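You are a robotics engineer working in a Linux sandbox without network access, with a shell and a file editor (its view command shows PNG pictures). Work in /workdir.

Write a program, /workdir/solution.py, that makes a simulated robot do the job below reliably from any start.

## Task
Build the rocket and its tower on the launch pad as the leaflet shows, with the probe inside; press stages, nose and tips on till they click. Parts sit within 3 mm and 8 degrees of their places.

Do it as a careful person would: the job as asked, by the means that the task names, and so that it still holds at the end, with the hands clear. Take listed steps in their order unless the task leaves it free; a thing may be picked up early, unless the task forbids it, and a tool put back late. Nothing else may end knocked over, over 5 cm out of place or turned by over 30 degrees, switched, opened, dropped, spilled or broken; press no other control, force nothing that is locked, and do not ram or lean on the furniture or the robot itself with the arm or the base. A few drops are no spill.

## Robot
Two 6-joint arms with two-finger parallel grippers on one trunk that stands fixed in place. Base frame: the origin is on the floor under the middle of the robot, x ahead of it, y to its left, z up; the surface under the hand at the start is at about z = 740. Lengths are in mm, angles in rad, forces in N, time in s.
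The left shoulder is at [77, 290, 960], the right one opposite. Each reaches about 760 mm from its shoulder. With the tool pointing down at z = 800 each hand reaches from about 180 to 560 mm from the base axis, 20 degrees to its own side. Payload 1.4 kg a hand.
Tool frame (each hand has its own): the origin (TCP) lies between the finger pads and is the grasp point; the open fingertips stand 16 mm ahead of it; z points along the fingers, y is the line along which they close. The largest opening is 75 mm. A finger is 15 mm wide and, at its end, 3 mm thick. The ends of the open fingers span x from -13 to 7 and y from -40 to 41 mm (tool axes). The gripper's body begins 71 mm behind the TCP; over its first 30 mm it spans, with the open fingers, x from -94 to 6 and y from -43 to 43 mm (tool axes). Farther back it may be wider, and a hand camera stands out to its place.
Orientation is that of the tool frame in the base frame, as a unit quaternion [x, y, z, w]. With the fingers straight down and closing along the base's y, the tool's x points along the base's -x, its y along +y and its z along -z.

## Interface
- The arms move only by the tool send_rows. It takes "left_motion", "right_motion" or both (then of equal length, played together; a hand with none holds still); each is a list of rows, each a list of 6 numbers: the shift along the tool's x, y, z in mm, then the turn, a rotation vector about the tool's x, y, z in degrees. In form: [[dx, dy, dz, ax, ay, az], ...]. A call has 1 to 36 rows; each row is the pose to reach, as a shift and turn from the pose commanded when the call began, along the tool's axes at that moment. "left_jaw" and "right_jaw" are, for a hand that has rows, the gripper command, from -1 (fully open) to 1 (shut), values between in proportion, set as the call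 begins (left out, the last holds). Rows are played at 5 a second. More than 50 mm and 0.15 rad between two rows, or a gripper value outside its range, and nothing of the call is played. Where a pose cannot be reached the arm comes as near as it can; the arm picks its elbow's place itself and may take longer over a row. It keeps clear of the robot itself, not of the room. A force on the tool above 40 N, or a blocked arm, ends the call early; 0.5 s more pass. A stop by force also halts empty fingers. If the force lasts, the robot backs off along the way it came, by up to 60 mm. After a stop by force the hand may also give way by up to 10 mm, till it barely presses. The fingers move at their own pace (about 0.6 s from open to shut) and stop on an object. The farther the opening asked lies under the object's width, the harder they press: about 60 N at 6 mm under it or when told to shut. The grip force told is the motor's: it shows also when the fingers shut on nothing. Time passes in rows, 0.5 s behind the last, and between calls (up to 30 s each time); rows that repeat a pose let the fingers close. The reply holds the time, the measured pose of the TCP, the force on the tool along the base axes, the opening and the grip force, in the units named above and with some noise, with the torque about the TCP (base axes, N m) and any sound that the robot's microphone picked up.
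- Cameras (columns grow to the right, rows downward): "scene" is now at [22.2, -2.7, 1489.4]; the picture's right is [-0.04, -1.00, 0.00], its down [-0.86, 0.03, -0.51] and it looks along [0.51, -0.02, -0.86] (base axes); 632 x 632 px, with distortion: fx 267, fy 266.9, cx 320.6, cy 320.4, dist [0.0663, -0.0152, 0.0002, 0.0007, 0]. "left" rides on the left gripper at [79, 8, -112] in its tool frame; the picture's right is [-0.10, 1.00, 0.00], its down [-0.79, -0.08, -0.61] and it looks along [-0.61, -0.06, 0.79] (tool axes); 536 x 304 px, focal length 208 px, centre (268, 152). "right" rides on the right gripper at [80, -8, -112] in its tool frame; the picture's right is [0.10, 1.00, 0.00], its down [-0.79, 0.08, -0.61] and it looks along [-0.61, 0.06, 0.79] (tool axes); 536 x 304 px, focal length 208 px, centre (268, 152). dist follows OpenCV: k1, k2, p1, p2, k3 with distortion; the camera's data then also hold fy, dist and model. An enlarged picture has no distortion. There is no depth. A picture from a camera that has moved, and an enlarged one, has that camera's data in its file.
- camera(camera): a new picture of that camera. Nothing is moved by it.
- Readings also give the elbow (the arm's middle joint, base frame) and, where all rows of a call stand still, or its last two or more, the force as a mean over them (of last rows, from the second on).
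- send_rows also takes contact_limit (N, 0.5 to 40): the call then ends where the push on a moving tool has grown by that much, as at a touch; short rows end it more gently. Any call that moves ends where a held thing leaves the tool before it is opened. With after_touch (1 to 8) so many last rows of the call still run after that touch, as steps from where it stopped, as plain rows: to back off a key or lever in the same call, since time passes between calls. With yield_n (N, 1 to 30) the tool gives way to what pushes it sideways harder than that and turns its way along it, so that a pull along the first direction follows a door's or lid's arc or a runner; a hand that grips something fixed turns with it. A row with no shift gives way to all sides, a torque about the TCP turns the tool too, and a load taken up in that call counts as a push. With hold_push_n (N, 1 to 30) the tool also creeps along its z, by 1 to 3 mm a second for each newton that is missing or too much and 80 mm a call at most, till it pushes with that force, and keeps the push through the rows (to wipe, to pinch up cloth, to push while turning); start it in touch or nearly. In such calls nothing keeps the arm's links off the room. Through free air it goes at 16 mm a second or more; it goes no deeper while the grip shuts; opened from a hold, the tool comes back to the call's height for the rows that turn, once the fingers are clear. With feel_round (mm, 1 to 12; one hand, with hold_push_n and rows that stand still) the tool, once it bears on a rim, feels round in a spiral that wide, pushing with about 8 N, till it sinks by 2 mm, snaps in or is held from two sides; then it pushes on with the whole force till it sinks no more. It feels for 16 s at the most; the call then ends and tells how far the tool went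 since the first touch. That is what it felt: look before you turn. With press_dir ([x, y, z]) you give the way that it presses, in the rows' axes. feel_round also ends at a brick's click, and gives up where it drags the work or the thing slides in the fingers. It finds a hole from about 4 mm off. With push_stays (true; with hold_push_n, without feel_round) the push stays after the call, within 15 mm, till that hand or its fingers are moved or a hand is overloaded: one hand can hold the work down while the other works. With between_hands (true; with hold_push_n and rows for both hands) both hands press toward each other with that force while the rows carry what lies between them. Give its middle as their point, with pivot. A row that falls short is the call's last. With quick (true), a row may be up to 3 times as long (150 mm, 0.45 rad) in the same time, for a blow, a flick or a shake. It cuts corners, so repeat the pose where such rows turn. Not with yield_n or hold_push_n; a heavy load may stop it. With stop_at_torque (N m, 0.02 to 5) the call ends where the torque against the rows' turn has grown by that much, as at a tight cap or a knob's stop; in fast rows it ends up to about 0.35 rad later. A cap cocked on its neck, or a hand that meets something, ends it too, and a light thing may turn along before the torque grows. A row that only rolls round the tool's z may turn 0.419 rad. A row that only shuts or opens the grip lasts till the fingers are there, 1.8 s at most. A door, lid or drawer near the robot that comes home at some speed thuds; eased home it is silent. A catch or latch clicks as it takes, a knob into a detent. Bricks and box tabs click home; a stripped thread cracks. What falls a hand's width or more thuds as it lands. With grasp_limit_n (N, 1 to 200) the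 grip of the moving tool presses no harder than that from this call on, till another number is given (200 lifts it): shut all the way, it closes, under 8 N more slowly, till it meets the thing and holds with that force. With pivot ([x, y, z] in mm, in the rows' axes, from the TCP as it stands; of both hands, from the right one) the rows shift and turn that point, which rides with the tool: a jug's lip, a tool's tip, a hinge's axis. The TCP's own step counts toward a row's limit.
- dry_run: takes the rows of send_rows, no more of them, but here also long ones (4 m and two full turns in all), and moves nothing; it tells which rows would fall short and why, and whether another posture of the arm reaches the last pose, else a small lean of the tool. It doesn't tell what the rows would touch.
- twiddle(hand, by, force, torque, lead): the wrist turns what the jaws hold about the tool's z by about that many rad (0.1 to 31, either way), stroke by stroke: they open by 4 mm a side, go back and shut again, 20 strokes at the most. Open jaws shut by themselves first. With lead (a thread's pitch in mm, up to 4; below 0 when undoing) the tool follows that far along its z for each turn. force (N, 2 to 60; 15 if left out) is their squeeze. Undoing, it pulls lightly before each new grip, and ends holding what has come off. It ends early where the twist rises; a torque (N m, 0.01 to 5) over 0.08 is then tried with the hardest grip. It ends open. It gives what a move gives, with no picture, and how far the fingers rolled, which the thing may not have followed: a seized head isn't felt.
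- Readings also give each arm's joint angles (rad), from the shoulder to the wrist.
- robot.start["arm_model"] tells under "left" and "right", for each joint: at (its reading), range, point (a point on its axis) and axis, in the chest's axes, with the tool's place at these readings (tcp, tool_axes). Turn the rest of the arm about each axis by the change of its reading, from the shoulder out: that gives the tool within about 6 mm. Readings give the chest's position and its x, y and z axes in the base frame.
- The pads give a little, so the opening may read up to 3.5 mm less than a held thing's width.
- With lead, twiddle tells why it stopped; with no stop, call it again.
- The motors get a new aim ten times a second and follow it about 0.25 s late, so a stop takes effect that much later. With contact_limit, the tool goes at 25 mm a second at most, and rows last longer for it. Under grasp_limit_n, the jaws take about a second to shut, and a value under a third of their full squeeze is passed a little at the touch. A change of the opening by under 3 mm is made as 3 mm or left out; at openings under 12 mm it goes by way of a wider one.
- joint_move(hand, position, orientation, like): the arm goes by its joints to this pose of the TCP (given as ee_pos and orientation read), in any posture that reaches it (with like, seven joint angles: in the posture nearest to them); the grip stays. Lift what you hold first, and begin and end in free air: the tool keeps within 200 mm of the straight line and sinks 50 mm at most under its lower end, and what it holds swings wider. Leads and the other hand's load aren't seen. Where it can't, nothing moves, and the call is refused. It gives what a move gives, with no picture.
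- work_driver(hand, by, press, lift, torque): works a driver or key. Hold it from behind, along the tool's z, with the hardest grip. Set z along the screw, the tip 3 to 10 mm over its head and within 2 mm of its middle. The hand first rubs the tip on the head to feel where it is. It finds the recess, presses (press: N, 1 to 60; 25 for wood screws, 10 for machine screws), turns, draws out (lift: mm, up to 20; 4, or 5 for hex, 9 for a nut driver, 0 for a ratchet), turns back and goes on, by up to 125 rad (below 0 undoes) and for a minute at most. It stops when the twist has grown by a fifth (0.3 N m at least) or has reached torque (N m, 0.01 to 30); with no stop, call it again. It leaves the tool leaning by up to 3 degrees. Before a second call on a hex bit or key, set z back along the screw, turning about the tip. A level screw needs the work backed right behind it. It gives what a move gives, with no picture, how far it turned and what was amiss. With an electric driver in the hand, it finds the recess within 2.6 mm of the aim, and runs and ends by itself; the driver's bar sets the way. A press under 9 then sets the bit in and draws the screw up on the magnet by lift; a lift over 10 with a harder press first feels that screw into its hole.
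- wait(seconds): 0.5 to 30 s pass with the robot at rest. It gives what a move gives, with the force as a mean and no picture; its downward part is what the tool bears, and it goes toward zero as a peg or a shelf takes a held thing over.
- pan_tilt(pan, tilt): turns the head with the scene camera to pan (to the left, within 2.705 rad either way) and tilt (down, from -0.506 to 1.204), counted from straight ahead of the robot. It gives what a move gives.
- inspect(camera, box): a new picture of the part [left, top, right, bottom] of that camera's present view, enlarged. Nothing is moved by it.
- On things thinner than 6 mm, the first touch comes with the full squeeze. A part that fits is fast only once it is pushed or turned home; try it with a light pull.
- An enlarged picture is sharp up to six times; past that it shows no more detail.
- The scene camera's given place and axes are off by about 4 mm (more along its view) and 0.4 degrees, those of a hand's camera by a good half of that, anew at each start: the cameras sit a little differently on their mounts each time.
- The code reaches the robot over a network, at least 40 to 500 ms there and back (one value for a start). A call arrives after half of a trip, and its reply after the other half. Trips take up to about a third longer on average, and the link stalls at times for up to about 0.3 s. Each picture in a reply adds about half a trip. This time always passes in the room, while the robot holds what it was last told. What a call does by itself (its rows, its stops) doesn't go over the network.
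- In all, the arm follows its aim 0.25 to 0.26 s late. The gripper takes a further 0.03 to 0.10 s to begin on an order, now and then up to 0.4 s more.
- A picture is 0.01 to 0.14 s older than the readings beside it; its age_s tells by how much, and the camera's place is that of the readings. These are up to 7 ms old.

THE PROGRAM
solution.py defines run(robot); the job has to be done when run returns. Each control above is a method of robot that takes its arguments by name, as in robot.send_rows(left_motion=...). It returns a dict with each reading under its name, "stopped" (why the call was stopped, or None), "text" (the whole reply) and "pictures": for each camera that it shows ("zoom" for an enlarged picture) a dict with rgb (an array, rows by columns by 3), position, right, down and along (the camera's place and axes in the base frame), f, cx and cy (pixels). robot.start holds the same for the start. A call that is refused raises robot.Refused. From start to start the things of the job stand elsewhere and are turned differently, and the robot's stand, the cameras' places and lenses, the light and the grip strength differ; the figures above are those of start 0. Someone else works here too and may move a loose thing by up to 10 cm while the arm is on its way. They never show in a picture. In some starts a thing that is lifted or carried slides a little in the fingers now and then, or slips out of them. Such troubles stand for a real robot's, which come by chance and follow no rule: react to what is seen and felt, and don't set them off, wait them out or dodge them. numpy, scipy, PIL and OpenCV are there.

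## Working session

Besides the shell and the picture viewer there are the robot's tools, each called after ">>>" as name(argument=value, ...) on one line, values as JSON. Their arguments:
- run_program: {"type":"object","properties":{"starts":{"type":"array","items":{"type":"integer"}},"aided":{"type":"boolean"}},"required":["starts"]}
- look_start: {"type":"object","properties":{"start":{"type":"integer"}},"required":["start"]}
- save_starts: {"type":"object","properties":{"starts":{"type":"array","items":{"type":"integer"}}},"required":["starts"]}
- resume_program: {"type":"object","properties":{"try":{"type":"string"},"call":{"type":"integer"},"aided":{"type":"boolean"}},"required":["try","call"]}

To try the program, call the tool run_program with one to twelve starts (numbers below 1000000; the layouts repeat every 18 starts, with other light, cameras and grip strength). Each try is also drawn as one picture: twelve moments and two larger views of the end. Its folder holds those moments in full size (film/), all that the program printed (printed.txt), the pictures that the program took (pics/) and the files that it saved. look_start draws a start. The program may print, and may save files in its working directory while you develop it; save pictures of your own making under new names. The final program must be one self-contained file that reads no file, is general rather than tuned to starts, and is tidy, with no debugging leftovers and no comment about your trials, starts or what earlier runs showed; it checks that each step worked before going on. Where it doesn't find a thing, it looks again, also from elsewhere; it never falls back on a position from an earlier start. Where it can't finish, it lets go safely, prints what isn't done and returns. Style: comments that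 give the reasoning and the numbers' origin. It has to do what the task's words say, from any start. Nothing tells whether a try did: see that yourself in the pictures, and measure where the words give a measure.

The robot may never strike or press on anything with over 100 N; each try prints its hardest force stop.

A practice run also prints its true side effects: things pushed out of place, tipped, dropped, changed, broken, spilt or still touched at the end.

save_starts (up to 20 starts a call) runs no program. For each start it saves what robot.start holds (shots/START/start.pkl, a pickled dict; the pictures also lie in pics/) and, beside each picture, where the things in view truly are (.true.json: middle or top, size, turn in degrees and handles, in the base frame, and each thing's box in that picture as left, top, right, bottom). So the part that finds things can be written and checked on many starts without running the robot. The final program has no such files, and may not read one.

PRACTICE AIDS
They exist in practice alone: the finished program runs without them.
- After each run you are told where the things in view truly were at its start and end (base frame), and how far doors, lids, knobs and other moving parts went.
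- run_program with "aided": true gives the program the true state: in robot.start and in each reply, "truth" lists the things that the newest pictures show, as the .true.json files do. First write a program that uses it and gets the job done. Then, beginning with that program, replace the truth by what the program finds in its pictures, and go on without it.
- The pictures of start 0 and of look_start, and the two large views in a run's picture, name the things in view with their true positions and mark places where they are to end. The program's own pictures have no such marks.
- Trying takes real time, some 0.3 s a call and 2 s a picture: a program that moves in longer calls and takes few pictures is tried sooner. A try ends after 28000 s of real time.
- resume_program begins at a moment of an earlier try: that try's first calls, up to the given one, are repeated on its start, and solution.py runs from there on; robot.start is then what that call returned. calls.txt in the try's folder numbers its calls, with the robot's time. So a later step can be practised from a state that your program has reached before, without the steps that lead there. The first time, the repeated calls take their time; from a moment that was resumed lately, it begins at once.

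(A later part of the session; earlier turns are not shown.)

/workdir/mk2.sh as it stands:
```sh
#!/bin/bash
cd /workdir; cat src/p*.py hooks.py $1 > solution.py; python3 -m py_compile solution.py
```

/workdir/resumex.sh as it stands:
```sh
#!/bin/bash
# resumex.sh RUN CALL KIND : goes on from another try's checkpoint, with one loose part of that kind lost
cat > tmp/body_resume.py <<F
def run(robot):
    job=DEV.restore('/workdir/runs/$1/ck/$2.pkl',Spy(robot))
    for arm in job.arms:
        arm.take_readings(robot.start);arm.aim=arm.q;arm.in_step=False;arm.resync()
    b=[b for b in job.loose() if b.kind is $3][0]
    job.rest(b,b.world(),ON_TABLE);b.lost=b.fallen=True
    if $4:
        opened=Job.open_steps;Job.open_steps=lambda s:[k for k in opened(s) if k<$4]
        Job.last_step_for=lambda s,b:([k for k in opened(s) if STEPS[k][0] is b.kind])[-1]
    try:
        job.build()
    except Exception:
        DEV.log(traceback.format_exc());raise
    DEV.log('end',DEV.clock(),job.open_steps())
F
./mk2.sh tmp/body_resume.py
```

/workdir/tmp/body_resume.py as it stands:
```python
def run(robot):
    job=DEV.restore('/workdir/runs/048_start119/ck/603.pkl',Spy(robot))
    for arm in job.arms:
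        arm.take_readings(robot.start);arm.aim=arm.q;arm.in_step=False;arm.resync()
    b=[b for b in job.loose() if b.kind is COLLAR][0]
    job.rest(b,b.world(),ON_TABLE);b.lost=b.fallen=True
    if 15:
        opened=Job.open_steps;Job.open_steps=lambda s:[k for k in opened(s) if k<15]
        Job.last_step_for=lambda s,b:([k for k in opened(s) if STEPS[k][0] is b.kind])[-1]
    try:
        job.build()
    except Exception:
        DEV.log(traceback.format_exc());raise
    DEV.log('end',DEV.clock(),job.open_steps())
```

```bash
cd /workdir && cat src/p9_job.py
```

```text
# ---------------------------------------------------------------------------
# Fitting a part into its seat
# ---------------------------------------------------------------------------

IN_HAND = spread((0.7, 1.5, 0.7), 1.0)          # just after the grip, along the tool's axes
IN_SEAT = spread((0.5, 0.5, 1.0), (0.25, 0.25, 0.4))    # the seats have about 0.3 mm of play
SWAY = spread((2.5, 2.5, 0.5), 0.2)     # the tower is loose in its socket, and leans toward its arm by up to 5 degrees
DROOP = spread((0.5, 4, 0.5), 0.2)     # and the arm is loose on the tower's post: it hangs by about 4 degrees
HOME = 1.5      # mm over its place up to which a part counts as seated: half of what the task allows


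class Fitting:
    """Brings the part in a hand to `place` in the frame of `host`, or to `short` mm over it."""

    def __init__(self, scene, arm, host, place, short):
        self.scene, self.arm, self.host, self.place, self.short = scene, arm, host, place, short
        self.body, self.kind = arm.held, arm.held.kind
        self.foot = np.array([3.0 if self.kind is FIN else 0, 0, 0])    # the middle of what enters the seat
        self.clicks, self.hold = arm.clicks, arm.held.T
        self.both_cameras = self.kind is TOWER_ARM      # the hand sees it end-on, the head from the side

    def seat(self):
        return self.host.world() @ self.place

    def tool_at(self, height):
        return self.seat() @ shift(0, 0, height) @ inverse(self.body.T)

    def offset(self):
        return apply(inverse(self.seat()) @ self.body.world(), self.foot) - self.foot

    def level(self):
        return self.offset()[2]

    def entered(self):
        """Within 7 mm sideways a part that misses its seat stands on it, within 15 mm one that goes on a stud.
        A tip grips its stud from 2 mm down, and gets no farther till it is pressed."""
        level, aside = (self.kind.depth - 1, 15) if self.kind.clicks else (0.7 * self.kind.depth, 7)
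        return self.level() < level and np.linalg.norm(self.offset()[:2]) < aside

    def look(self):
        """Measures the part and the seat in one picture: what is wrong with the arm then drops out."""
        scene, arm = self.scene, self.arm
        scene.check_hold(arm)
        below = apply(self.seat(), self.kind.shape.corners - [0, 0, 25])
        points = np.vstack([scene.outline(self.body), below[below[:, 2] > TABLE_Z]])
        self.body.loosen(0.1 * IN_HAND, inverse(self.body.T) @ shift(*PINCH))
        if self.both_cameras:
            scene.compare(scene.head_picture(points), scene.head, self.body)
        return self.body in scene.compare(scene.picture(arm, points), arm.camera, self.body)

    def check_grip(self):
        """With the part slid in the fingers, the hand may not fit in beside the seat any more."""
        if np.linalg.norm(twist_of(shift(*-PINCH) @ self.body.T @ inverse(self.hold) @ shift(*PINCH)) / spread(5, 3)) > 1:
            raise Mishap(f'the {self.kind.name} has slid in the fingers')

    def note(self, what):  # dev
        DEV.log('   ', what, self.offset(), twist_of(inverse(self.seat()) @ self.body.world())[:3] / DEG, 'F', DEV.force(self.arm))  # dev

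    def unsettle_host(self):
        if self.host.kind is TOWER:
            self.scene.right_tower(self.host)
        for body in self.host.line()[:-1]:
            body.loosen(0.4 * IN_SEAT)

    def approach(self):
        self.unsettle_host()
        self.host.doubts = 0
        self.scene.travel(self.arm, climb(self.arm.joints_above(self.tool_at(self.kind.depth), 2))[:2][-1])
        self.scene.look_round(self.arm)
        if not self.look():
            self.arm.sound = False
            raise Setback(f'the {self.kind.name} does not show in the hand')
        if self.host.doubts > 1:
            raise Mishap(f'the {self.host.kind.name} is not as it was left')
        self.check_grip()

    def align(self, aside):
        """Hovers 5 mm over the seat, such that the shoulder alone can lower the part onto it, `aside` of its
        middle: one joint moves far more truly than six. Gives the shoulder's turn for that."""
        arm, depth = self.arm, self.kind.depth
        arm.line_to(shift(*aside) @ self.tool_at(depth + 6), 8.0)
        looked = False
        for k in range(18):
            miss, J = arm.miss(shift(*aside) @ self.tool_at(depth), apply(self.body.T, self.foot))
            gap, drop = -miss[5], J[:, 1] / -J[5, 1]
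            # The chamfers take in about 1 mm; what the joints cannot do at once is asked for less and less.
            allowed = spread((1.0, 1.0, 30 if self.kind.round else 1.2), 0.45) * (1 + 0.08 * k)
            weigh = (np.eye(6) + np.outer(drop, np.eye(6)[5])) / allowed[:, None]
            weigh[5, 5] = 1 / 4
            DEV.log('    hover', ((miss - gap * drop) / spread(1, 1))[:5], gap, looked)  # dev
            if gap < 1.5:
                arm.follow([arm.q + np.eye(6)[1] * (5 - gap) / J[5, 1]], 4.0)
                looked = False
            elif k > 0 and not arm.nudge(miss - 5 * drop, J, weigh):
                looked = False
            elif looked and k > 0:
                break
            else:
                self.look()
                looked = True
        self.check_grip()
        if np.linalg.norm((miss - gap * drop)[3:]) > 4:
            raise Setback(f'the {self.kind.name} does not come over its seat')
        return (max(gap, 0) + 3) / -J[5, 1]

    def push(self, q, force, jab=False):
        return self.arm.push(q, -force * self.seat()[:3, 2], apply(self.body.T, self.foot), jab)

    def joints_toward(self, height):
        """The joints for another level, with the part left where the seat has guided it sideways. But a
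        booster leans away under a push, so a tip is kept over its place."""
        now = self.arm.world() if self.kind is TIP else self.tool_at(self.level())
        change = self.arm.joints_for(self.tool_at(height)) - self.arm.joints_for(now)
        return self.arm.q + np.nan_to_num(change)

    def slide(self, forces):
        """Pushes the part down 6 mm at a time, with the next force whenever it has stuck."""
        forces = list(forces)
        while forces and (level := self.level()) > self.short + 0.7:
            self.push(self.joints_toward(max(level - 6, self.short - 1)), forces[0])
            self.note('slide %d' % forces[0])  # dev
            if level - self.level() < 1.5:
                forces.pop(0)
        self.push(self.arm.q, 1.5)
        self.arm.loosen(0.15 * DEG)
        if self.host.kind is TOWER:
            self.host.loosen(0.5 * SWAY)
        self.look()
        self.note('slid')  # dev

    def lifts_host(self):
        """A tip that has gripped its stud after all takes the booster up with it. That is then put back."""
        seated = self.host.T
        self.host.loosen(JOLTED)
        self.scene.look_at(self.arm, self.host)
        lifted = self.host.T[2, 3] > seated[2, 3] + 3
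        DEV.log('    lifts host', lifted, self.host.T[:3, 3] - seated[:3, 3])  # dev
        self.host.put(self.host.parent, seated, IN_SEAT)
        if lifted:
            self.arm.line_to(self.tool_at(self.kind.depth - 4), 4.0, free=False)
        return lifted

    def enter(self):
        """The hand's camera judges distance least well. So later tries begin a little farther or nearer,
        and the head looks on too."""
        away = unit((self.seat() - self.arm.camera.world())[:3, 3] * [1, 1, 0])
        for k, aside in enumerate((0, 0, 1.3, -1.3, 2.6, -2.6)):
            turn = self.align(aside * away)
            self.arm.follow([self.arm.q + np.eye(6)[1] * turn], 4.0, free=False)
            self.note('landed')  # dev
            if self.kind.round:
                self.place = self.place @ rot(2, yaw_of(inverse(self.seat()) @ self.body.world()))
            self.slide((4, 6, 8, 11))
            if self.kind.clicks and (k == 3 or self.kind is TIP) and not self.entered():
                self.slide((16, 22))
            if self.entered() or self.arm.clicks > self.clicks:
                return
            self.body.loosen(0.5 * IN_HAND, inverse(self.body.T) @ shift(*PINCH))
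            self.arm.line_to(shift(0, 0, 7) @ self.arm.world(), 8.0)
            if self.kind is TIP and self.lifts_host():
                return
            self.unsettle_host()
            self.both_cameras = True
            self.look()
        self.arm.line_to(self.tool_at(self.kind.depth + 15))
        self.arm.sound = False
        raise Setback(f'the {self.kind.name} does not go in')

    def press(self, regripped):
        """Ever harder till the click. A stretched arm counts as blocked once it has pushed with about 28 N
        for 0.4 s: what is needed beyond that is given in short jabs. A hand that lies nearly level is
        blocked by half as much: it only sets the part on, to be taken again from above."""
        arm, q, blocked = self.arm, self.joints_toward(-1), False
        most = 28 / strain(arm.q[None], apply(inverse(arm.base), self.seat()[:3, 3]))[0] ** 0.25
        for force in (12, 16, 20, 24, 28, 33, 38, 43) if regripped or most > 18 else (0.75 * most,):
            if arm.clicks == self.clicks:
                blocked |= not self.push(q, force, jab=blocked)
                self.note('press %d' % force)  # dev
        self.push(arm.q, 1.5)
        arm.loosen(0.2 * DEG)

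    def run(self):
        scene, arm, body = self.scene, self.arm, self.body
        try:
            if not (regripped := self.entered()):
                self.approach()
                self.enter()
            if self.kind.clicks:
                self.press(regripped)
            elif self.level() > self.short + HOME:
                self.slide((8, 12, 16))
        finally:
            body.clicked |= arm.clicks > self.clicks
        # What is let go short of its place may slide on.
        level = 0 if body.clicked else max(self.level(), 0)
        self.push(arm.q, 0)
        body.put(self.host, self.place @ shift(0, 0, level / 3), spread((1, 1, 2), (0.6, 0.6, 1.5 + level / 2)))
        if body.kind is TOWER_ARM:
            # Its hub is loose on the post, and its weight tips it by 4 degrees about the hub's edge.
            body.T = body.T @ shift(11, 0, 0) @ rot(1, 3 * DEG) @ shift(-11, 0, 0)
            self.host.loosen(SWAY)
        scene.release(arm)
        self.note('left')  # dev


# ---------------------------------------------------------------------------
# The job
# ---------------------------------------------------------------------------

FLAT_KINDS = FIN, TOWER_ARM     # once these have fallen over, one hand alone cannot stand them up
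Route = collections.namedtuple('Route', 'cost body arm grip width sound target turn short')


class Job(Scene):
    MOVES_A_STEP = 24       # picks, put-downs and setbacks after which a step is given up

    def __init__(self, robot):
        super().__init__(robot)
        self.placed = [None] * len(STEPS)
        self.pad.built = True
        self.troubles, self.attempt = [], None
        self.moves = collections.Counter()

    # -- the leaflet --

    def open_steps(self):
        return [step for step, body in enumerate(self.placed) if not (body and body.built)]

    def host(self, step):
        return self.pad if STEPS[step][1] is None else self.placed[STEPS[step][1]]

    def goal(self, step):
        _, below, place = STEPS[step]
        return (self.pad.world() if below is None else self.goal(below)) @ place

    def right_tower(self, tower):
        """Without its arm, the tower stands about upright again."""
        tower.put(self.pad, STEPS[self.placed.index(tower)][2], 0.5 * SWAY)

    def loose(self):
        return [body for body in self.bodies() if not body.built and body.kind is not RACK]

    def room_at(self, step, body):
        """The room when a step has come: earlier parts are in their places then, and gone from the table."""
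        to_do = self.open_steps()
        gone = {STEPS[k][0] for k in to_do if k < step} - {STEPS[step][0]}
        others = [b for b in self.bodies() if b is not body and b.kind not in gone and not (b.built and b.parent)]
        return np.vstack([b.kind.room(b.world()) for b in others] + [self.clutter]
                         + [kind.room(self.goal(k)) for k, (kind, _, _) in enumerate(STEPS) if k < step or k not in to_do])

    # -- choosing --

    def route(self, body, step, detours=True):
        """The next leg on the cheapest way of a body to its seat in a step."""
        kind, room, later = body.kind, self.room(body), self.room_at(step, body)
        held, upright = isinstance(body.parent, Arm), body.world()[2, 2] > 0.97
        router = Router(self.arms, kind, self.troubles, body if held else None)
        start = router.hand(body.parent) if held else router.station(body.world(), room)
        target = end = router.seat(self.goal(step), later)
        now = step == self.open_steps()[0]
        cost = best_move(start, end)[0] if now else np.inf
        if detours and cost > 2 * MOVE_COST and np.isfinite(start.cost.min()):
            lying = [] if upright or kind in FLAT_KINDS else [min(kind.rests[1:], key=lambda rest: abs(rest - body.world())[2, 2])]
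            # The hand turns a part by 100 degrees at most; a squat one rights itself from 40 degrees or more.
            squat = lying and body.fallen and kind.round and kind is not BOOSTER
            tilted = [kind.resting(rot(1, 25 * DEG))] if squat else []
            stations = router.between(self.spots, np.vstack([room, later]), lying, tilted)
            if kind is TOWER_ARM and now:
                # On the tower but turned wrongly, it can be taken flatter than from the table.
                turned = [router.seat(end.T @ Q, room) for Q in QUARTERS[1:]]
                stations += [s._replace(cost=s.cost + MOVE_COST, again=s.again + MOVE_COST) for s in turned]
            around, first = best_detour(start, end, stations)
            if around < cost:
                cost, target = around, first
            if np.isinf(cost) and kind in FLAT_KINDS and not held and not upright:
                handing = [second_grips(kind, G, width).min() if usable else np.inf
                           for G, width, usable in zip(kind.grips, kind.widths, np.isfinite(start.cost).any(0))]
                target = start._replace(cost=np.add(handing, 3 * MOVE_COST))
                cost = best_move(start, target)[0]
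        i, g = best_move(start, target)[1]
        grip = router.grips[g] if held else kind.alike[start.turn[i, g]] @ router.grips[g]
        return Route(cost, body, self.arms[i], grip, router.widths[g], router.sound[g], target,
                     kind.alike[target.turn[i, g]], target.short[i, g])

    def last_step_for(self, body):
        return [step for step in self.open_steps() if STEPS[step][0] is body.kind][-1]

    def graspable(self, body, room):
        return np.isfinite(Router(self.arms, body.kind).station(body.world(), room).cost.min())

    def make_way(self, body, depth=2):
        """A route that takes off a neighbour which keeps the hand from a body, or else a neighbour of that;
< truncated lines 293-438 >
...ne(body)), self.head, [body])
            DEV.log('  lifted', arm.sound, twist_of(inverse(before @ G @ shift(*PINCH)) @ body.T @ G @ shift(*PINCH)) / spread(1, 1), arm.opening)  # dev

    def hand_over(self, giver, step):
        """The other hand takes the part with a grip that can stand it up. False if there is no way to."""
        body, kind, taker = giver.held, giver.held.kind, self.arms[giver is self.arms[0]]
        onward = Router([taker], kind).seat(self.goal(step), self.room_at(step, body)).cost[0]
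        costs = second_grips(kind, inverse(body.T), giver.opening) + np.minimum(onward, MOVE_COST + 5 * (1 + kind.grips[:, 2, 2]))
        for g in np.argsort(costs)[:min(np.isfinite(costs).sum(), 6)]:
            G, width = kind.grips[g], kind.widths[g]
            if (place := meeting(giver, taker, G, self.room(body), self.rng)) is not None:
                break
        else:
            DEV.log('!! no hand over', np.sort(costs)[:6])  # dev
            return False
        DEV.log('== hand over', giver.name, 'G', G[:3, 2], apply(G, PINCH), 'at', place[:3, 3], np.sort(costs)[:3], 'call', DEV.calls)  # dev
        self.travel(giver, giver.joints_for(place @ inverse(body.T)))
        self.check_hold(giver)
        self.look_at(giver, body)
        self.move(taker, taker.joints_above(body.world() @ G @ shift(0, 0, -STAND_BACK), 0), **taker.jaw(width + 20))
        try:
            for back in (40, 20, 0):
                if not self.look_at(taker, body) and back < 40:
                    raise Setback(f'the other hand does not see the {kind.name}')
                taker.line_to(body.world() @ G @ shift(0, 0, -back), 8.0)
            self.look_at(taker, body)
            self.centre(taker, body, G)
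            taker.grip(0)
            if abs(taker.opening - width + 1) > 1.5:
                raise Setback(f'the other hand has missed the {kind.name}')
            self.grasp(taker, body, G, width, True)
            giver.held = None
        finally:
            empty = taker if giver.held else giver
            empty.grip(width + 20 if giver.held else giver.opening + 15)
            empty.line_to(empty.world() @ shift(0, 0, -STAND_BACK), 8.0)
            self.park(empty)
        body.loosen(SLID / 2, G @ shift(*PINCH))
        self.check_hold(taker)
        taker.sound &= self.look_at(taker, body)
        return True

    def release(self, arm):
        """Opens the hand, lifts it off the part and checks that the part has stayed."""
        body, arm.held = arm.held, None
        arm.grip(self.opening(arm.world(), arm.opening + 1, body))
        arm.line_to(shift(0, 0, self.over(arm.world(), body) + 12) @ arm.world(), 10.0)
        if not self.look_at(arm, body) and not self.look_for(body):
            body.doubts = 2
            raise Setback(f'the {body.kind.name} is not where it was let go')

    def put_down(self, arm, T, rest):
        body = arm.held
        self.travel(arm, arm.joints_above(T @ inverse(body.T), 30))
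        self.check_hold(arm)
        self.look_round(arm)
        self.look_at(arm, body)
        arm.line_to(shift(0, 0, 7) @ T @ inverse(body.T), 10.0)
        # The joints' springs turn the 4 mm too many into a push of a newton or two.
        arm.line_to(shift(0, 0, -4) @ T @ inverse(body.T), 4.0, free=False)
        now = body.world()
        DEV.log('  put down', twist_of(inverse(T) @ now) / spread(1, 1), DEV.force(arm))  # dev
        arm.push(arm.q, np.zeros(3), PINCH)
        self.rest(body, shift(*(now - T)[:2, 3], 0) @ rest, ON_TABLE * (1 if np.allclose(T, rest) else 2))
        self.release(arm)

    def lay_down(self, arm):
        """For a hold that is good for nothing: lowers it on a free spot till the hand sinks no more."""
        body, room = arm.held, self.room(arm.held)
        spots = self.spots[np.argsort(np.linalg.norm(self.spots - arm.world()[:3, 3], axis=1)
                                      - 5 * np.minimum(distances(self.spots, room), 130))]
        for spot in spots:
            T = on_table(*spot[:2], np.arctan2(*(spot - arm.base[:3, 3])[1::-1])) @ rot(1, -20 * DEG) @ TOOL_DOWN
            if all(np.isfinite(posture_cost(arm.joints_for(shift(0, 0, up) @ T))) for up in (20, 120)):
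                self.travel(arm, arm.joints_above(T, 120))
                break
        for _ in range(25):
            height = arm.world()[2, 3]
            arm.line_to(shift(0, 0, -8) @ arm.world(), 4.0, free=False)
            if arm.world()[2, 3] > min(height - 3, height * (height > TABLE_Z + 30)):
                break
        self.lose(arm)
        raise Mishap(f'the {body.kind.name} has been laid down unseen')

    def advance(self, step):
        """One move toward a step: a pick, a put-down or the fitting."""
        for body in self.bodies():
            if body.parent is None and body is not self.pad:
                self.unsettle(body, 0.12 * ON_TABLE)
        holder = next((arm for arm in self.arms if arm.held), None)
        if holder:
            self.check_hold(holder)
            body = holder.held
            route = self.route(body, step if body.kind is STEPS[step][0] else self.last_step_for(body))
            if np.isinf(route.cost) and body.kind in FLAT_KINDS and body.doubts < 2:
                if self.hand_over(holder, self.last_step_for(body) if body.kind is not STEPS[step][0] else step):
                    return
        else:
            route = self.choose(step)
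        if holder and (np.isinf(route.cost) or body.doubts > 3 or holder.setbacks > 4):
            self.lay_down(holder)
        if route is None or np.isinf(route.cost):
            self.moves[step] += 3       # so that this is tried a few times only
            for body in self.loose():
                if body.kind is STEPS[step][0]:     # perhaps it does not lie as it was thought to
                    body.doubts = 0 if self.look_for(body) else 2
            raise Setback(f'no way is found to fit the {STEPS[step][0].name}')
        arm, body = route.arm, route.body
        self.attempt = arm, (route.target.T @ route.turn if holder else body.world()) @ route.grip
        tool = self.attempt[1]  # dev
        DEV.log('== step', step, 'deliver' if holder else 'pick', body.kind.name, arm.name, 'cost', route.cost, 'lean', round(np.degrees(np.arctan2(-tool[2, 0], -tool[2, 2]))), 'at', tool[:3, 3].round(), 'seat' if route.target.seat else 'table', 'short', route.short, 't', DEV.clock(), 'call', DEV.calls)  # dev
        if not holder:
            self.pick(route, lift=not (route.target.seat and self.in_seat(body, step)))
        elif route.target.seat:
            body.relabel(inverse(route.turn))
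            place = STEPS[step][2] @ inverse(self.goal(step)) @ route.target.T
            Fitting(self, arm, self.host(step), place, route.short).run()
        else:
            self.put_down(arm, route.target.T @ route.turn, route.target.rest @ route.turn)

    def recheck(self, body):
        """Looks again at a part that should be in a seat. If it is not home there, its step is open again."""
        body.loosen(JOLTED)
        body.built = False
        body.doubts = 0 if self.look_for(body) else 2
        if body in self.placed:
            self.accept(self.placed.index(body))

    def seek_in_seat(self, step, within):
        """A part that was last seen `within` so many mm of the step's seat may have dropped into it."""
        kind, _, place = STEPS[step]
        for body in self.unsure():
            if body.kind is kind and np.linalg.norm((body.world() - self.goal(step))[:2, 3]) < within:
                if kind is TOWER_ARM:
                    place = min((place @ Q for Q in QUARTERS), key=lambda T: np.linalg.norm(self.host(step).world() @ T - body.world()))
                body.put(self.host(step), place @ shift(0, 0, kind.depth / 3), spread(0, (0, 0, kind.depth / 3)))
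                body.lost = False
                self.recheck(body)
                body.lost = body.doubts > 0
                return

    def recover(self, step):
        """Lifts the hands, and finds what is lost or in doubt: from the hand, from the head, from all round."""
        away = [arm for arm in self.arms if not arm.parked()]
        for arm in away:
            self.check_hold(arm)
            if arm.world()[2, 3] < TABLE_Z + 200:
                with contextlib.suppress(Setback):
                    arm.follow(climb(arm.q)[:4], 10.0, free=False)
            self.check_hold(arm)
        self.seek_in_seat(step, 15)
        for arm in away:
            self.glance(arm)
        if self.unsure():
            self.survey()
            self.search()
        host = self.host(step)
        if host.doubts > 1 and host is not self.pad:
            self.recheck(host)
        self.seek_in_seat(step, np.inf)
        for body in self.unsure():
            body.doubts = 1     # it may only be hidden

    def prepare(self):
        """Finds the things and calibrates the hands' cameras on them. True if the pad has been found."""
        for _ in range(3):
            try:
                self.survey()
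                if self.pad.lost:
                    self.search()
                if not self.pad.lost:
                    for arm in self.arms:
                        self.calibrate(arm)
                    break
            except (Setback, self.robot.Refused) as setback:
                DEV.log('!! SETBACK', setback)  # dev
                print('Setback:', setback)
        return not self.pad.lost

    def build(self):
        shaken = bool(self.unsure())
        while (steps := self.open_steps()) and self.moves[step := steps[0]] < self.MOVES_A_STEP:
            try:
                self.attempt = None
                fitting = any(arm.held and self.in_seat(arm.held, step) for arm in self.arms)
                if shaken or (not fitting and any(not body.lost for body in self.unsure())):
                    shaken = False
                    DEV.log('== recover', [b.kind.name for b in self.unsure()])  # dev
                    self.recover(step)
                elif not self.accept(step):
                    DEV.checkpoint(self)  # dev
                    self.moves[step] += 1
                    self.advance(step)
            except (Setback, self.robot.Refused) as setback:
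                DEV.log('!! SETBACK', setback)  # dev
                print('Setback:', setback)
                if self.attempt and not isinstance(setback, Mishap):
                    self.troubles.append(self.attempt)
                for arm in self.arms:
                    arm.setbacks += 1
                    arm.sound &= arm.setbacks < 3
                self.moves[step] += self.attempt is None
                shaken = True

    # -- the end --

    def tower_off(self):
        """How far the tower's lean takes its top from its place (mm). Along its view the head sees that
        so poorly that it counts half."""
        top = (0, 0, TOWER.height)
        return np.linalg.norm((apply(self.placed[-2].world(), top) - apply(self.goal(len(STEPS) - 2), top)) * [0.5, 1, 0])

    def straighten(self, push):
        """Its arm tips the tower toward the rocket till it bears on its socket's wall. Tilted back by a
        finger, it levers its foot up to that wall; let down slowly, it then stays upright."""
        upright, router, room = self.goal(len(STEPS) - 2), Router(self.arms, ASTRIDE), self.room(self.placed[-1])
        before, astride, back, clear = shift(-45, 0, 0), shift(0, 0, 0), shift(0, 12 + push, 0), shift(0, 3, 0)
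        cost = sum(router.costs(upright @ place, room, 0, False)[0] for place in (before, astride, clear))
        if np.isinf(cost.min()):
            raise Setback('no hand gets at the tower')
        i, g = np.unravel_index(cost.argmin(), cost.shape)
        arm, G = self.arms[i], ASTRIDE.grips[g]
        DEV.log('== straighten', arm.name, cost.min(), G[:3, 2])  # dev
        self.travel(arm, arm.joints_above(upright @ before @ G, 0), **arm.jaw(48))
        self.look_round(arm)
        try:
            for place, step in ((before, 8.0), (astride, 8.0), (astride, 4.0), (back, 3.0), (clear, 0.8)):
                arm.line_to(self.goal(len(STEPS) - 2) @ place @ G, step, free=step > 3)
                if place is astride:
                    self.look_round(arm)
                DEV.log('   hand at', apply(inverse(self.goal(len(STEPS) - 2)) @ arm.world(), PINCH))  # dev
        finally:
            arm.line_to(upright @ before @ clear @ G, 8.0)

    def passes(self):
        """The last look, from the head. A part that is not in its place has its step opened again;
        tail, fins and probe are locked in by the parts over them."""
        for arm in self.arms:
            self.park(arm)
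        tower, beam = self.placed[-2:]
        tower.loosen(SWAY)
        beam.loosen(DROOP, shift(11, 0, 0))
        for body in self.placed:
            body.doubts = 0
        self.compare(self.head_picture(np.vstack([self.outline(body) for body in self.placed])), self.head)
        for body in self.placed[::-1]:
            if body.doubts and body.kind not in (TAIL, FIN, PROBE):
                DEV.log('!! last look doubts', body.kind.name)  # dev
                self.recheck(body)
                if body.doubts and not body.kind.clicks:
                    self.rest(body, body.world(), ON_TABLE)
                    body.lost = True
        DEV.log('== last look: tower off', self.tower_off(), [(x['centre'], x['tilt']) for x in self.robot.truth or [] if 'tower' in x['name']], self.pad.world()[:3, 3])  # dev
        return not self.open_steps() and self.tower_off() < 2

    def work(self):
        if self.prepare():
            self.complete()

    def complete(self):
        # A push of 6.5 mm tilts the tower by 3.8 degrees; its play is about 2.
        for push in (6.5, 8, 9, 9, None):
            self.build()
            try:
                if self.open_steps() or self.passes():
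                    return
                if push and not self.open_steps():
                    DEV.checkpoint(self)  # dev
                    self.straighten(push)
            except Setback as setback:
                DEV.log('!! SETBACK', setback)  # dev
                print('Setback:', setback)

    def finish(self):
        """Lays down what is still held, takes the hands away and tells how far the job has got."""
        for arm in self.arms:
            with contextlib.suppress(Setback, self.robot.Refused):
                if arm.held:
                    self.lay_down(arm)
            with contextlib.suppress(Setback, self.robot.Refused):
                self.park(arm)
        if undone := [STEPS[step][0].name for step in self.open_steps()]:
            print('Not done:', ', '.join(undone))
        elif self.tower_off() > 3:
            print('All is built, but the tower is not upright.')
        else:
            print('The rocket and its tower are built.')
```

```bash
cd /workdir && ./resumex.sh 048_start114 182 FIN 5 && ls runs | tail -20
```

```text
046_start2
046_start4
046_start6
046_start7
046_start9
047_start112
047_start113
047_start114
047_start115
047_start116
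047_start117
047_start118
047_start119
047_start120
047_start121
047_start122
047_start123
048_start114
048_start119
049_start119
```

```bash
cd /workdir && sed -n 290,442p src/p9_job.py
```

```text
    def make_way(self, body, depth=2):
        """A route that takes off a neighbour which keeps the hand from a body, or else a neighbour of that;
        None if there is none."""
        if not depth or self.graspable(body, self.room(body)):
            return None
        near = sorted(self.loose(), key=lambda other: np.linalg.norm((self.middle(other) - self.middle(body))[:2, 3]))
        in_the_way = [other for other in near[1:7] if other.kind is not body.kind and self.graspable(body, self.room(body, other))]
        for other in in_the_way:
            if np.isfinite((route := self.route(other, self.last_step_for(other))).cost):
                return route
        return next(filter(None, (self.make_way(other, depth - 1) for other in in_the_way)), None)

    def choose(self, step):
        """First comes any part that the growing rocket would put out of reach, then the part of this step."""
        for body in self.loose():
            if body.kind not in (FIN, STEPS[step][0]):
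                later = self.last_step_for(body)
                if not self.graspable(body, self.room_at(later, body)):
                    route = self.route(body, later)
                    if route := route if np.isfinite(route.cost) else self.make_way(body):
                        return route
        options = [body for body in self.loose() if body.kind is STEPS[step][0]]
        # One that is in this seat already is finished first; next comes one that has fallen, before it is built in.
        options = ([body for body in options if self.in_seat(body, step)]
                   or [body for body in options if body.world()[2, 2] < 0.7 and self.graspable(body, self.room(body))]
                   or options)
        routes = [self.route(body, step, detours=False) for body in options]
        if min((route.cost for route in routes), default=0) > 2 * MOVE_COST:
            routes = [self.route(body, step) for body in options]
        routes = [route for route in routes if np.isfinite(route.cost)] or filter(None, map(self.make_way, options))
        return min(routes, key=lambda route: route.cost, default=None)

    def in_seat(self, body, step, level=None):
        """Is it in this step's seat, and not over `level` mm short of home (or else: at all entered)?"""
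        seat = self.host(step).world() @ STEPS[step][2]
        off = inverse(seat) @ body.kind.nearest(body.world(), seat)
        return (np.linalg.norm(off[:2, 3]) < 3 and off[2, 3] < (level or body.kind.depth - 1)
                and np.linalg.norm(twist_of(off)[:3]) < 8 * DEG)

    def accept(self, step):
        """Ticks a step off if its part has been seen at home, having clicked where it should. One that
        will go no farther in try after try may be nearly the task's 3 mm short."""
        level = min(HOME + 0.15 * self.moves[step], 2.8)
        for body in self.loose():
            if (body.kind is STEPS[step][0] and body.parent is self.host(step) and not body.doubts
                    and body.clicked >= body.kind.clicks and self.in_seat(body, step, level)):
                body.relabel(inverse(body.T) @ body.kind.nearest(body.T, STEPS[step][2]))
                body.settle(STEPS[step][2], IN_SEAT * (1, 1, 10 if body.kind.round else 1, 1, 1, 1))
                body.built, self.placed[step] = True, body
                return True
        return False

    # -- handling --

    def opening(self, tool, width, body):
        """As wide round a part as the neighbours allow, up to 13 mm a side."""
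        room = self.room(body)
        gap = next((gap for gap in (13, 10, 7.5, 6) if np.isfinite(hand_cost(tool[None], width + 2 * gap + 2, room)[0])),
                   FINGER_GAP - 0.5)
        return min(width + 2 * gap, FULL_OPENING)

    def over(self, tool, body):
        """How far the tool has to rise for the fingertips to be over a body."""
        return self.outline(body)[:, 2].max() - apply(tool, PINCH)[2] + 10

    def check_hold(self, arm):
        """Shut on nothing, the fingers read about 0; the thinnest part, a fin, reads 3 mm. After
        a slip they may have caught the part's top where it landed."""
        body = arm.held
        if body and (arm.slipped or arm.opening < 1.5):
            self.lose(arm)
            raise Mishap(f'the {body.kind.name} is not in the hand')
        if body and abs(arm.opening - arm.width) > 2.5:
            arm.sound = False

    def lose(self, arm):
        body, arm.held, arm.slipped = arm.held, None, False
        self.rest(body, body.world(), ON_TABLE)
        body.lost = body.fallen = True
        arm.grip(arm.width + 2 * FINGER_GAP)

    def centre(self, arm, body, G):
        """Brings the open fingers to the grip G on a body, to within 1.5 to 3 mm and 2 to 3 degrees."""
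        axes = (body.world() @ G)[:3, :3].T
        weigh = np.zeros((7, 6))
        weigh[:3, :3], weigh[3:6, 3:], weigh[6, 5] = axes / (np.c_[2, 3, 2].T * DEG), axes / np.c_[3, 1.5, 3].T, 1 / 1.5
        for k in range(6):
            miss, J = arm.miss(body.world() @ G, PINCH)
            if arm.nudge(miss, J, weigh / (1 + 0.1 * k)):
                break
        DEV.log('  centred after', k, miss / spread(1, 1))  # dev

    def grasp(self, arm, body, G, width, sound):
        """Shuts the fingers. The pads centre the part and square it up; its place and turn in their plane stay."""
        arm.grip(0)
        DEV.log('  gripped', arm.opening)  # dev
        if isinstance(body.parent, Body):
            self.unsettle(body.parent, 0.3 * ON_TABLE if body.kind is FIN else IN_SEAT)
        pinch, middle = shift(*PINCH), shift(*apply(G, PINCH))
        off = twist_of(inverse(arm.world() @ pinch) @ body.world() @ G @ pinch) * [0, 1, 0, 1, 0, 1]
        askew = body.kind is TOWER_ARM and not sound and not by_ends(G)
        if askew:
            G = middle @ rot(2, -wrap(np.arctan2(-G[0, 1], G[1, 1]), np.pi)) @ inverse(middle) @ G
        body.put(arm, pinch @ small_pose(off) @ inverse(G @ pinch), IN_HAND, G @ pinch)
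        if not sound:
            body.loosen(spread((2, 2, 15 * askew), 2), middle)
        arm.held, arm.sound, arm.setbacks, arm.width = body, sound, 0, width - 1     # the pads give by 1 mm
        self.check_hold(arm)

    def pick(self, route, lift):
        arm, body, G, parent = route.arm, route.body, route.grip, route.body.parent
        tool = body.world() @ G
        self.travel(arm, arm.joints_above(tool, self.over(tool, body) + 15),
                    **arm.jaw(self.opening(tool, route.width, body)))

        def moved():
            """So far from where it was thought to be, it may need another grip."""
            return np.linalg.norm(twist_of(inverse(tool) @ body.world() @ G) / spread(8, 20)) > 1

        for _ in range(3):
            if (body not in self.look_round(arm) or body.fallen) and not self.look_at(arm, body):
                body.doubts = 2
                raise Mishap(f'the {body.kind.name} is not where it was')
            if moved():
                return
            # The fingers come straight down on either side of it.
            miss, _ = arm.miss(body.world() @ G, PINCH)
            if (aside := np.linalg.norm(miss[3:5])) > 2.5:
                arm.line_to(shift(0, 0, -miss[5]) @ body.world() @ G)
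            if aside < 7:
                break
        tool = body.world() @ G
        arm.line_to(shift(0, 0, 1.5) @ tool)
        if (not self.look_at(arm, body) and body.doubts) or moved():
            body.doubts = 2
            raise Setback(f'the {body.kind.name} is not between the fingers')
        self.centre(arm, body, G)
        if body.kind is FIN and not route.sound:
            arm.line_to(shift(0, 0, -6) @ arm.world(), 3.0, free=False)     # till the fingertips touch the ground
        self.grasp(arm, body, G, route.width, route.sound)
        if lift:
            body.clicked = False
            arm.line_to(shift(0, 0, 25) @ arm.world(), 10.0)
            if body.kind is TOWER_ARM and parent:
                self.right_tower(parent)
            self.check_hold(arm)
            before = body.T  # dev
            arm.sound &= self.look_at(arm, body) or body in self.observe(self.head_picture(self.outline(body)), self.head, [body])
            DEV.log('  lifted', arm.sound, twist_of(inverse(before @ G @ shift(*PINCH)) @ body.T @ G @ shift(*PINCH)) / spread(1, 1), arm.opening)  # dev

    def hand_over(self, giver, step):
        """The other hand takes the part with a grip that can stand it up. False if there is no way to."""
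```

>>> resume_program(try="047_start114", call=188)

```text
start 114: the program ran to its end; ended at 491 s after 96 calls; force stops 0; side effects: none; picture: runs/050_start114/film.png
truly, at the start (base frame, mm): rocket tail middle [433.0, 404.0, 774.0], turned 124.0 degrees; rocket fin middle [347.0, 230.0, 766.0], turned -3.0 degrees; rocket fin middle [345.0, 195.0, 766.0], turned -3.0 degrees; rocket fin middle [343.0, 159.0, 766.0], turned -3.0 degrees; rocket fin middle [341.0, 123.0, 766.0], turned -3.0 degrees; space probe middle [547.0, 204.0, 755.0], turned 62.0 degrees; side booster middle [505.0, -444.0, 777.0], turned 55.0 degrees; side booster middle [357.0, 28.0, 777.0], turned 1.0 degrees; side booster middle [343.0, -53.0, 777.0], turned 28.0 degrees; side booster middle [418.0, -283.0, 777.0], turned -77.0 degrees; launch tower middle [665.0, 154.0, 817.0], turned -54.0 degrees; tower arm middle [536.0, -160.0, 746.0], turned -71.0 degrees; lower tank middle [648.0, 223.0, 767.0], turned 23.0 degrees; tapered collar middle [320.0, 344.0, 755.0], turned 86.0 degrees; upper tank middle [439.0, 212.0, 759.0], turned 89.0 degrees; nose cone middle [668.0, -1.0, 758.0], turned -21.0 degrees
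truly, at the end (base frame, mm): rocket tail middle [510.0, 31.0, 787.0], turned 90.0 degrees; rocket fin middle [510.0, -6.0, 792.0], turned -90.0 degrees; rocket fin middle [511.0, 67.0, 791.0], turned 90.0 degrees; rocket fin middle [474.0, 31.0, 792.0], turned 180.0 degrees; space probe middle [547.0, 204.0, 755.0], turned 62.0 degrees; side booster middle [505.0, -444.0, 777.0], turned 55.0 degrees; side booster middle [357.0, 28.0, 777.0], turned 1.0 degrees; side booster middle [343.0, -53.0, 777.0], turned 28.0 degrees; side booster middle [418.0, -283.0, 777.0], turned -77.0 degrees; launch tower middle [665.0, 154.0, 817.0], turned -54.0 degrees; tower arm middle [536.0, -160.0, 746.0], turned -71.0 degrees; lower tank middle [648.0, 223.0, 767.0], turned 23.0 degrees; tapered collar middle [320.0, 344.0, 755.0], turned 86.0 degrees; upper tank middle [439.0, 212.0, 759.0], turned 89.0 degrees; nose cone middle [668.0, -1.0, 758.0], turned -21.0 degrees; booster tip middle [418.0, -201.0, 754.0], turned -91.0 degrees
```

```bash
cd /workdir && cat v.sh; ls runs/050_start114; W=170 ./v.sh 050_start114 "" 80
```

```text
#!/bin/bash
# compact view of a log: v.sh run [from-pattern] [lines]
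sed -n "/${2:-.}/,\$p" runs/$1/log.txt | grep -v "found\|  pic \|travel\|stops so far" | awk '/hover/{h++;next} /slide|press/{n++;last=$0;next} {if(h)printf "      (%d hovers)\n",h; if(n)printf "      (%d) %s\n",n,last; h=0;n=0;print}' | sed 's/  */ /g' | cut -c1-${W:-130} | grep -v "lifted True\|gripped" | head -${3:-60}
calls.txt
ck
film
film.png
log.txt
ov
pics
printed.txt
scenes2.pkl
solution.py
tiles.pkl
trace.pkl
== recover ['fin']
== step 4 pick fin left cost 24.12 lean 16 at [371. 121. 761.] table short 0.0 t 273 call 194
 centred after 2 [ 0.31 -0.25 0.01 -0.34 0.32 -0.92]
 lifted False [-0.16 0.01 -0.81 0.76 -0.28 -0.36] 44.5
== hand over left G [ 0.38 0. -0.92] [22. 0. 23.] at [ 350.94 80.59 1010.72] [7.49 7.56 7.75] call 205
 slid fin 0.18 0.68 [ 2.38 0.94 -2.69 -0.28 1.44 -0.38]
 centred after 1 [-0.24 0.19 -0.08 -1.86 0.56 -0.22]
== step 4 deliver fin right cost 9.38 lean 21 at [ 299. -143. 772.] table short 0.0 t 343 call 224
 put down [ 0.04 0.05 -0.07 -0.06 1.24 3.03] [-1.4, -2.3, 6.5]
== step 4 pick fin left cost 3.1 lean 45 at [ 288. -125. 768.] seat short 0 t 361 call 233
 centred after 2 [-0.41 -0.04 -0.14 1.46 -1.39 -0.15]
== step 4 deliver fin left cost 1.81 lean 45 at [453. 29. 799.] seat short 0 t 381 call 246
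 slid fin 0.8 0.96 [ 0.5 0.52 -0.38 -0.45 0.4 0.34]
 (7 hovers)
 landed [-0.13 -0.69 37.57] [ 0.15 0.37 -0.81] F [-0.7, 0.6, 0.2]
 (14) slide 8 [ 1.25 4.08 -0.61] [ 0.65 -0.37 -1.43] F [-3.0, 0.3, 12.1]
 slid [-2.18 0.84 1.26] [ 0.34 0.13 -0.78] F [-3.0, 1.0, 4.7]
 left [0.04 0.28 0.87] [-0.25 0.17 0.29] F [1.4, 0.1, -0.7]
end 447 []
```

View /workdir/runs/050_start114/film.png

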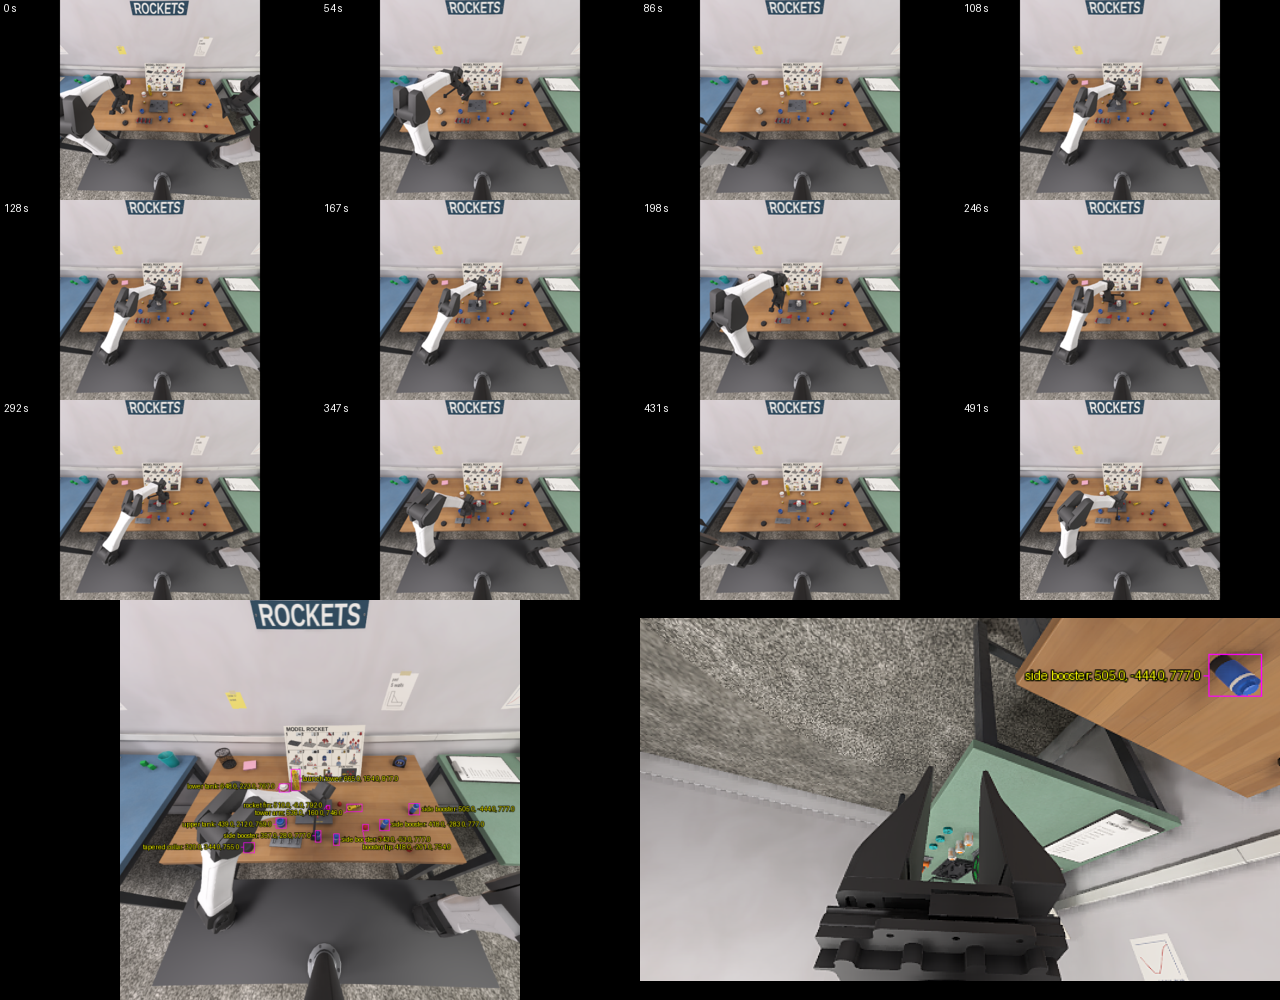

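```bash
cd /workdir && cp -r src bak/src_o && ./resumex.sh 048_start119 603 COLLAR 15
```

```text
(no output)
```

>>> resume_program(try="047_start119", call=595)

```text
start 119: the program ran to its end; ended at 1108 s after 57 calls; force stops 0; side effects: none; picture: runs/051_start119/film.png
truly, at the start (base frame, mm): rocket tail middle [341.0, 137.0, 774.0], turned -121.0 degrees; rocket fin middle [361.0, -20.0, 766.0], turned 14.0 degrees; rocket fin middle [370.0, -55.0, 766.0], turned 14.0 degrees; rocket fin middle [379.0, -90.0, 766.0], turned 14.0 degrees; rocket fin middle [388.0, -125.0, 766.0], turned 14.0 degrees; space probe middle [626.0, 148.0, 755.0], turned 153.0 degrees; side booster middle [471.0, -394.0, 777.0], turned -119.0 degrees; side booster middle [359.0, -316.0, 777.0], turned -101.0 degrees; side booster middle [679.0, 21.0, 777.0], turned 73.0 degrees; side booster middle [550.0, -323.0, 777.0], turned 125.0 degrees; launch tower middle [656.0, 204.0, 817.0], turned -111.0 degrees; tower arm middle [632.0, -181.0, 746.0], turned -66.0 degrees; lower tank middle [521.0, 370.0, 767.0], turned 17.0 degrees; tapered collar middle [464.0, 137.0, 755.0], turned -81.0 degrees; upper tank middle [462.0, 282.0, 759.0], turned -66.0 degrees; nose cone middle [651.0, 301.0, 758.0], turned -35.0 degrees
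truly, at the end (base frame, mm): rocket tail middle [561.0, -19.0, 787.0], turned 180.0 degrees; rocket fin middle [597.0, -19.0, 791.0], turned 0.0 degrees; space probe middle [626.0, 148.0, 755.0], turned 153.0 degrees; side booster middle [593.0, -52.0, 790.0], turned -142.0 degrees; side booster middle [527.0, 14.0, 790.0], turned -43.0 degrees; side booster middle [527.0, -52.0, 790.0], turned 63.0 degrees; side booster middle [594.0, 14.0, 790.0], turned -173.0 degrees; launch tower middle [656.0, 204.0, 817.0], turned -111.0 degrees; tower arm middle [632.0, -181.0, 746.0], turned -66.0 degrees; lower tank middle [561.0, -19.0, 840.0], turned -3.0 degrees; tapered collar middle [561.0, -19.0, 874.0], turned -41.0 degrees; upper tank middle [462.0, 282.0, 759.0], turned -66.0 degrees; nose cone middle [651.0, 301.0, 758.0], turned -35.0 degrees; booster tip middle [594.0, 14.0, 833.0], turned 149.0 degrees; booster tip middle [527.0, -52.0, 833.0], turned -171.0 degrees; booster tip middle [527.0, 14.0, 833.0], turned -75.0 degrees
```

```bash
cd /workdir && W=170 ./v.sh 051_start119 "" 80
```

```text
== recover ['collar']
== step 14 pick collar right cost 8.59 lean 53 at [463. 127. 759.] seat short 0 t 15 call 615
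 slid collar 0.71 0.88 [ 0. 0. -1.23 -0.58 -0.74 0.12]
 centred after 3 [ 0.31 -0.85 -0.07 2.42 1.07 -0.25]
== step 14 deliver collar right cost 6.22 lean 52 at [559. -39. 878.] seat short 0 t 33 call 628
 (10 hovers)
 landed [-0.08 -0.23 6.69] [-0.28 0.74 -0.06] F [-0.3, -0.8, -0.4]
 (2) slide 4 [-1.1 -2.13 0.5 ] [-0.83 1.02 -0.36] F [0.5, 0.3, 2.5]
 slid [-1.05 -1.7 2.06] [-0.73 0.96 -0.37] F [1.1, 0.0, 1.2]
 (5) press 28 [ 0.96 -0.75 -2.86] [-0.34 0.42 -0.71] F [-2.8, -0.9, 9.3]
 !! stopped in row 15 (right hand): the arm was blocked; the commanded pose is now the measured one
 (1) press 33 [0.71 1.07 1.09] [ 0.2 -0.35 -0.32] F [-2.7, -1.4, 1.6]
 !! heard: snap
 !! stopped in row 20 (right hand): the arm was blocked; the commanded pose is now the measured one
 (1) press 38 [-0.57 1.29 -0.43] [ 0.19 -0.48 -0.34] F [0.1, -0.6, 3.4]
 left [0.01 0.04 0.18] [-0.08 -0.02 -0.02] F [0.9, 1.2, 0.0]
end 242 []
```

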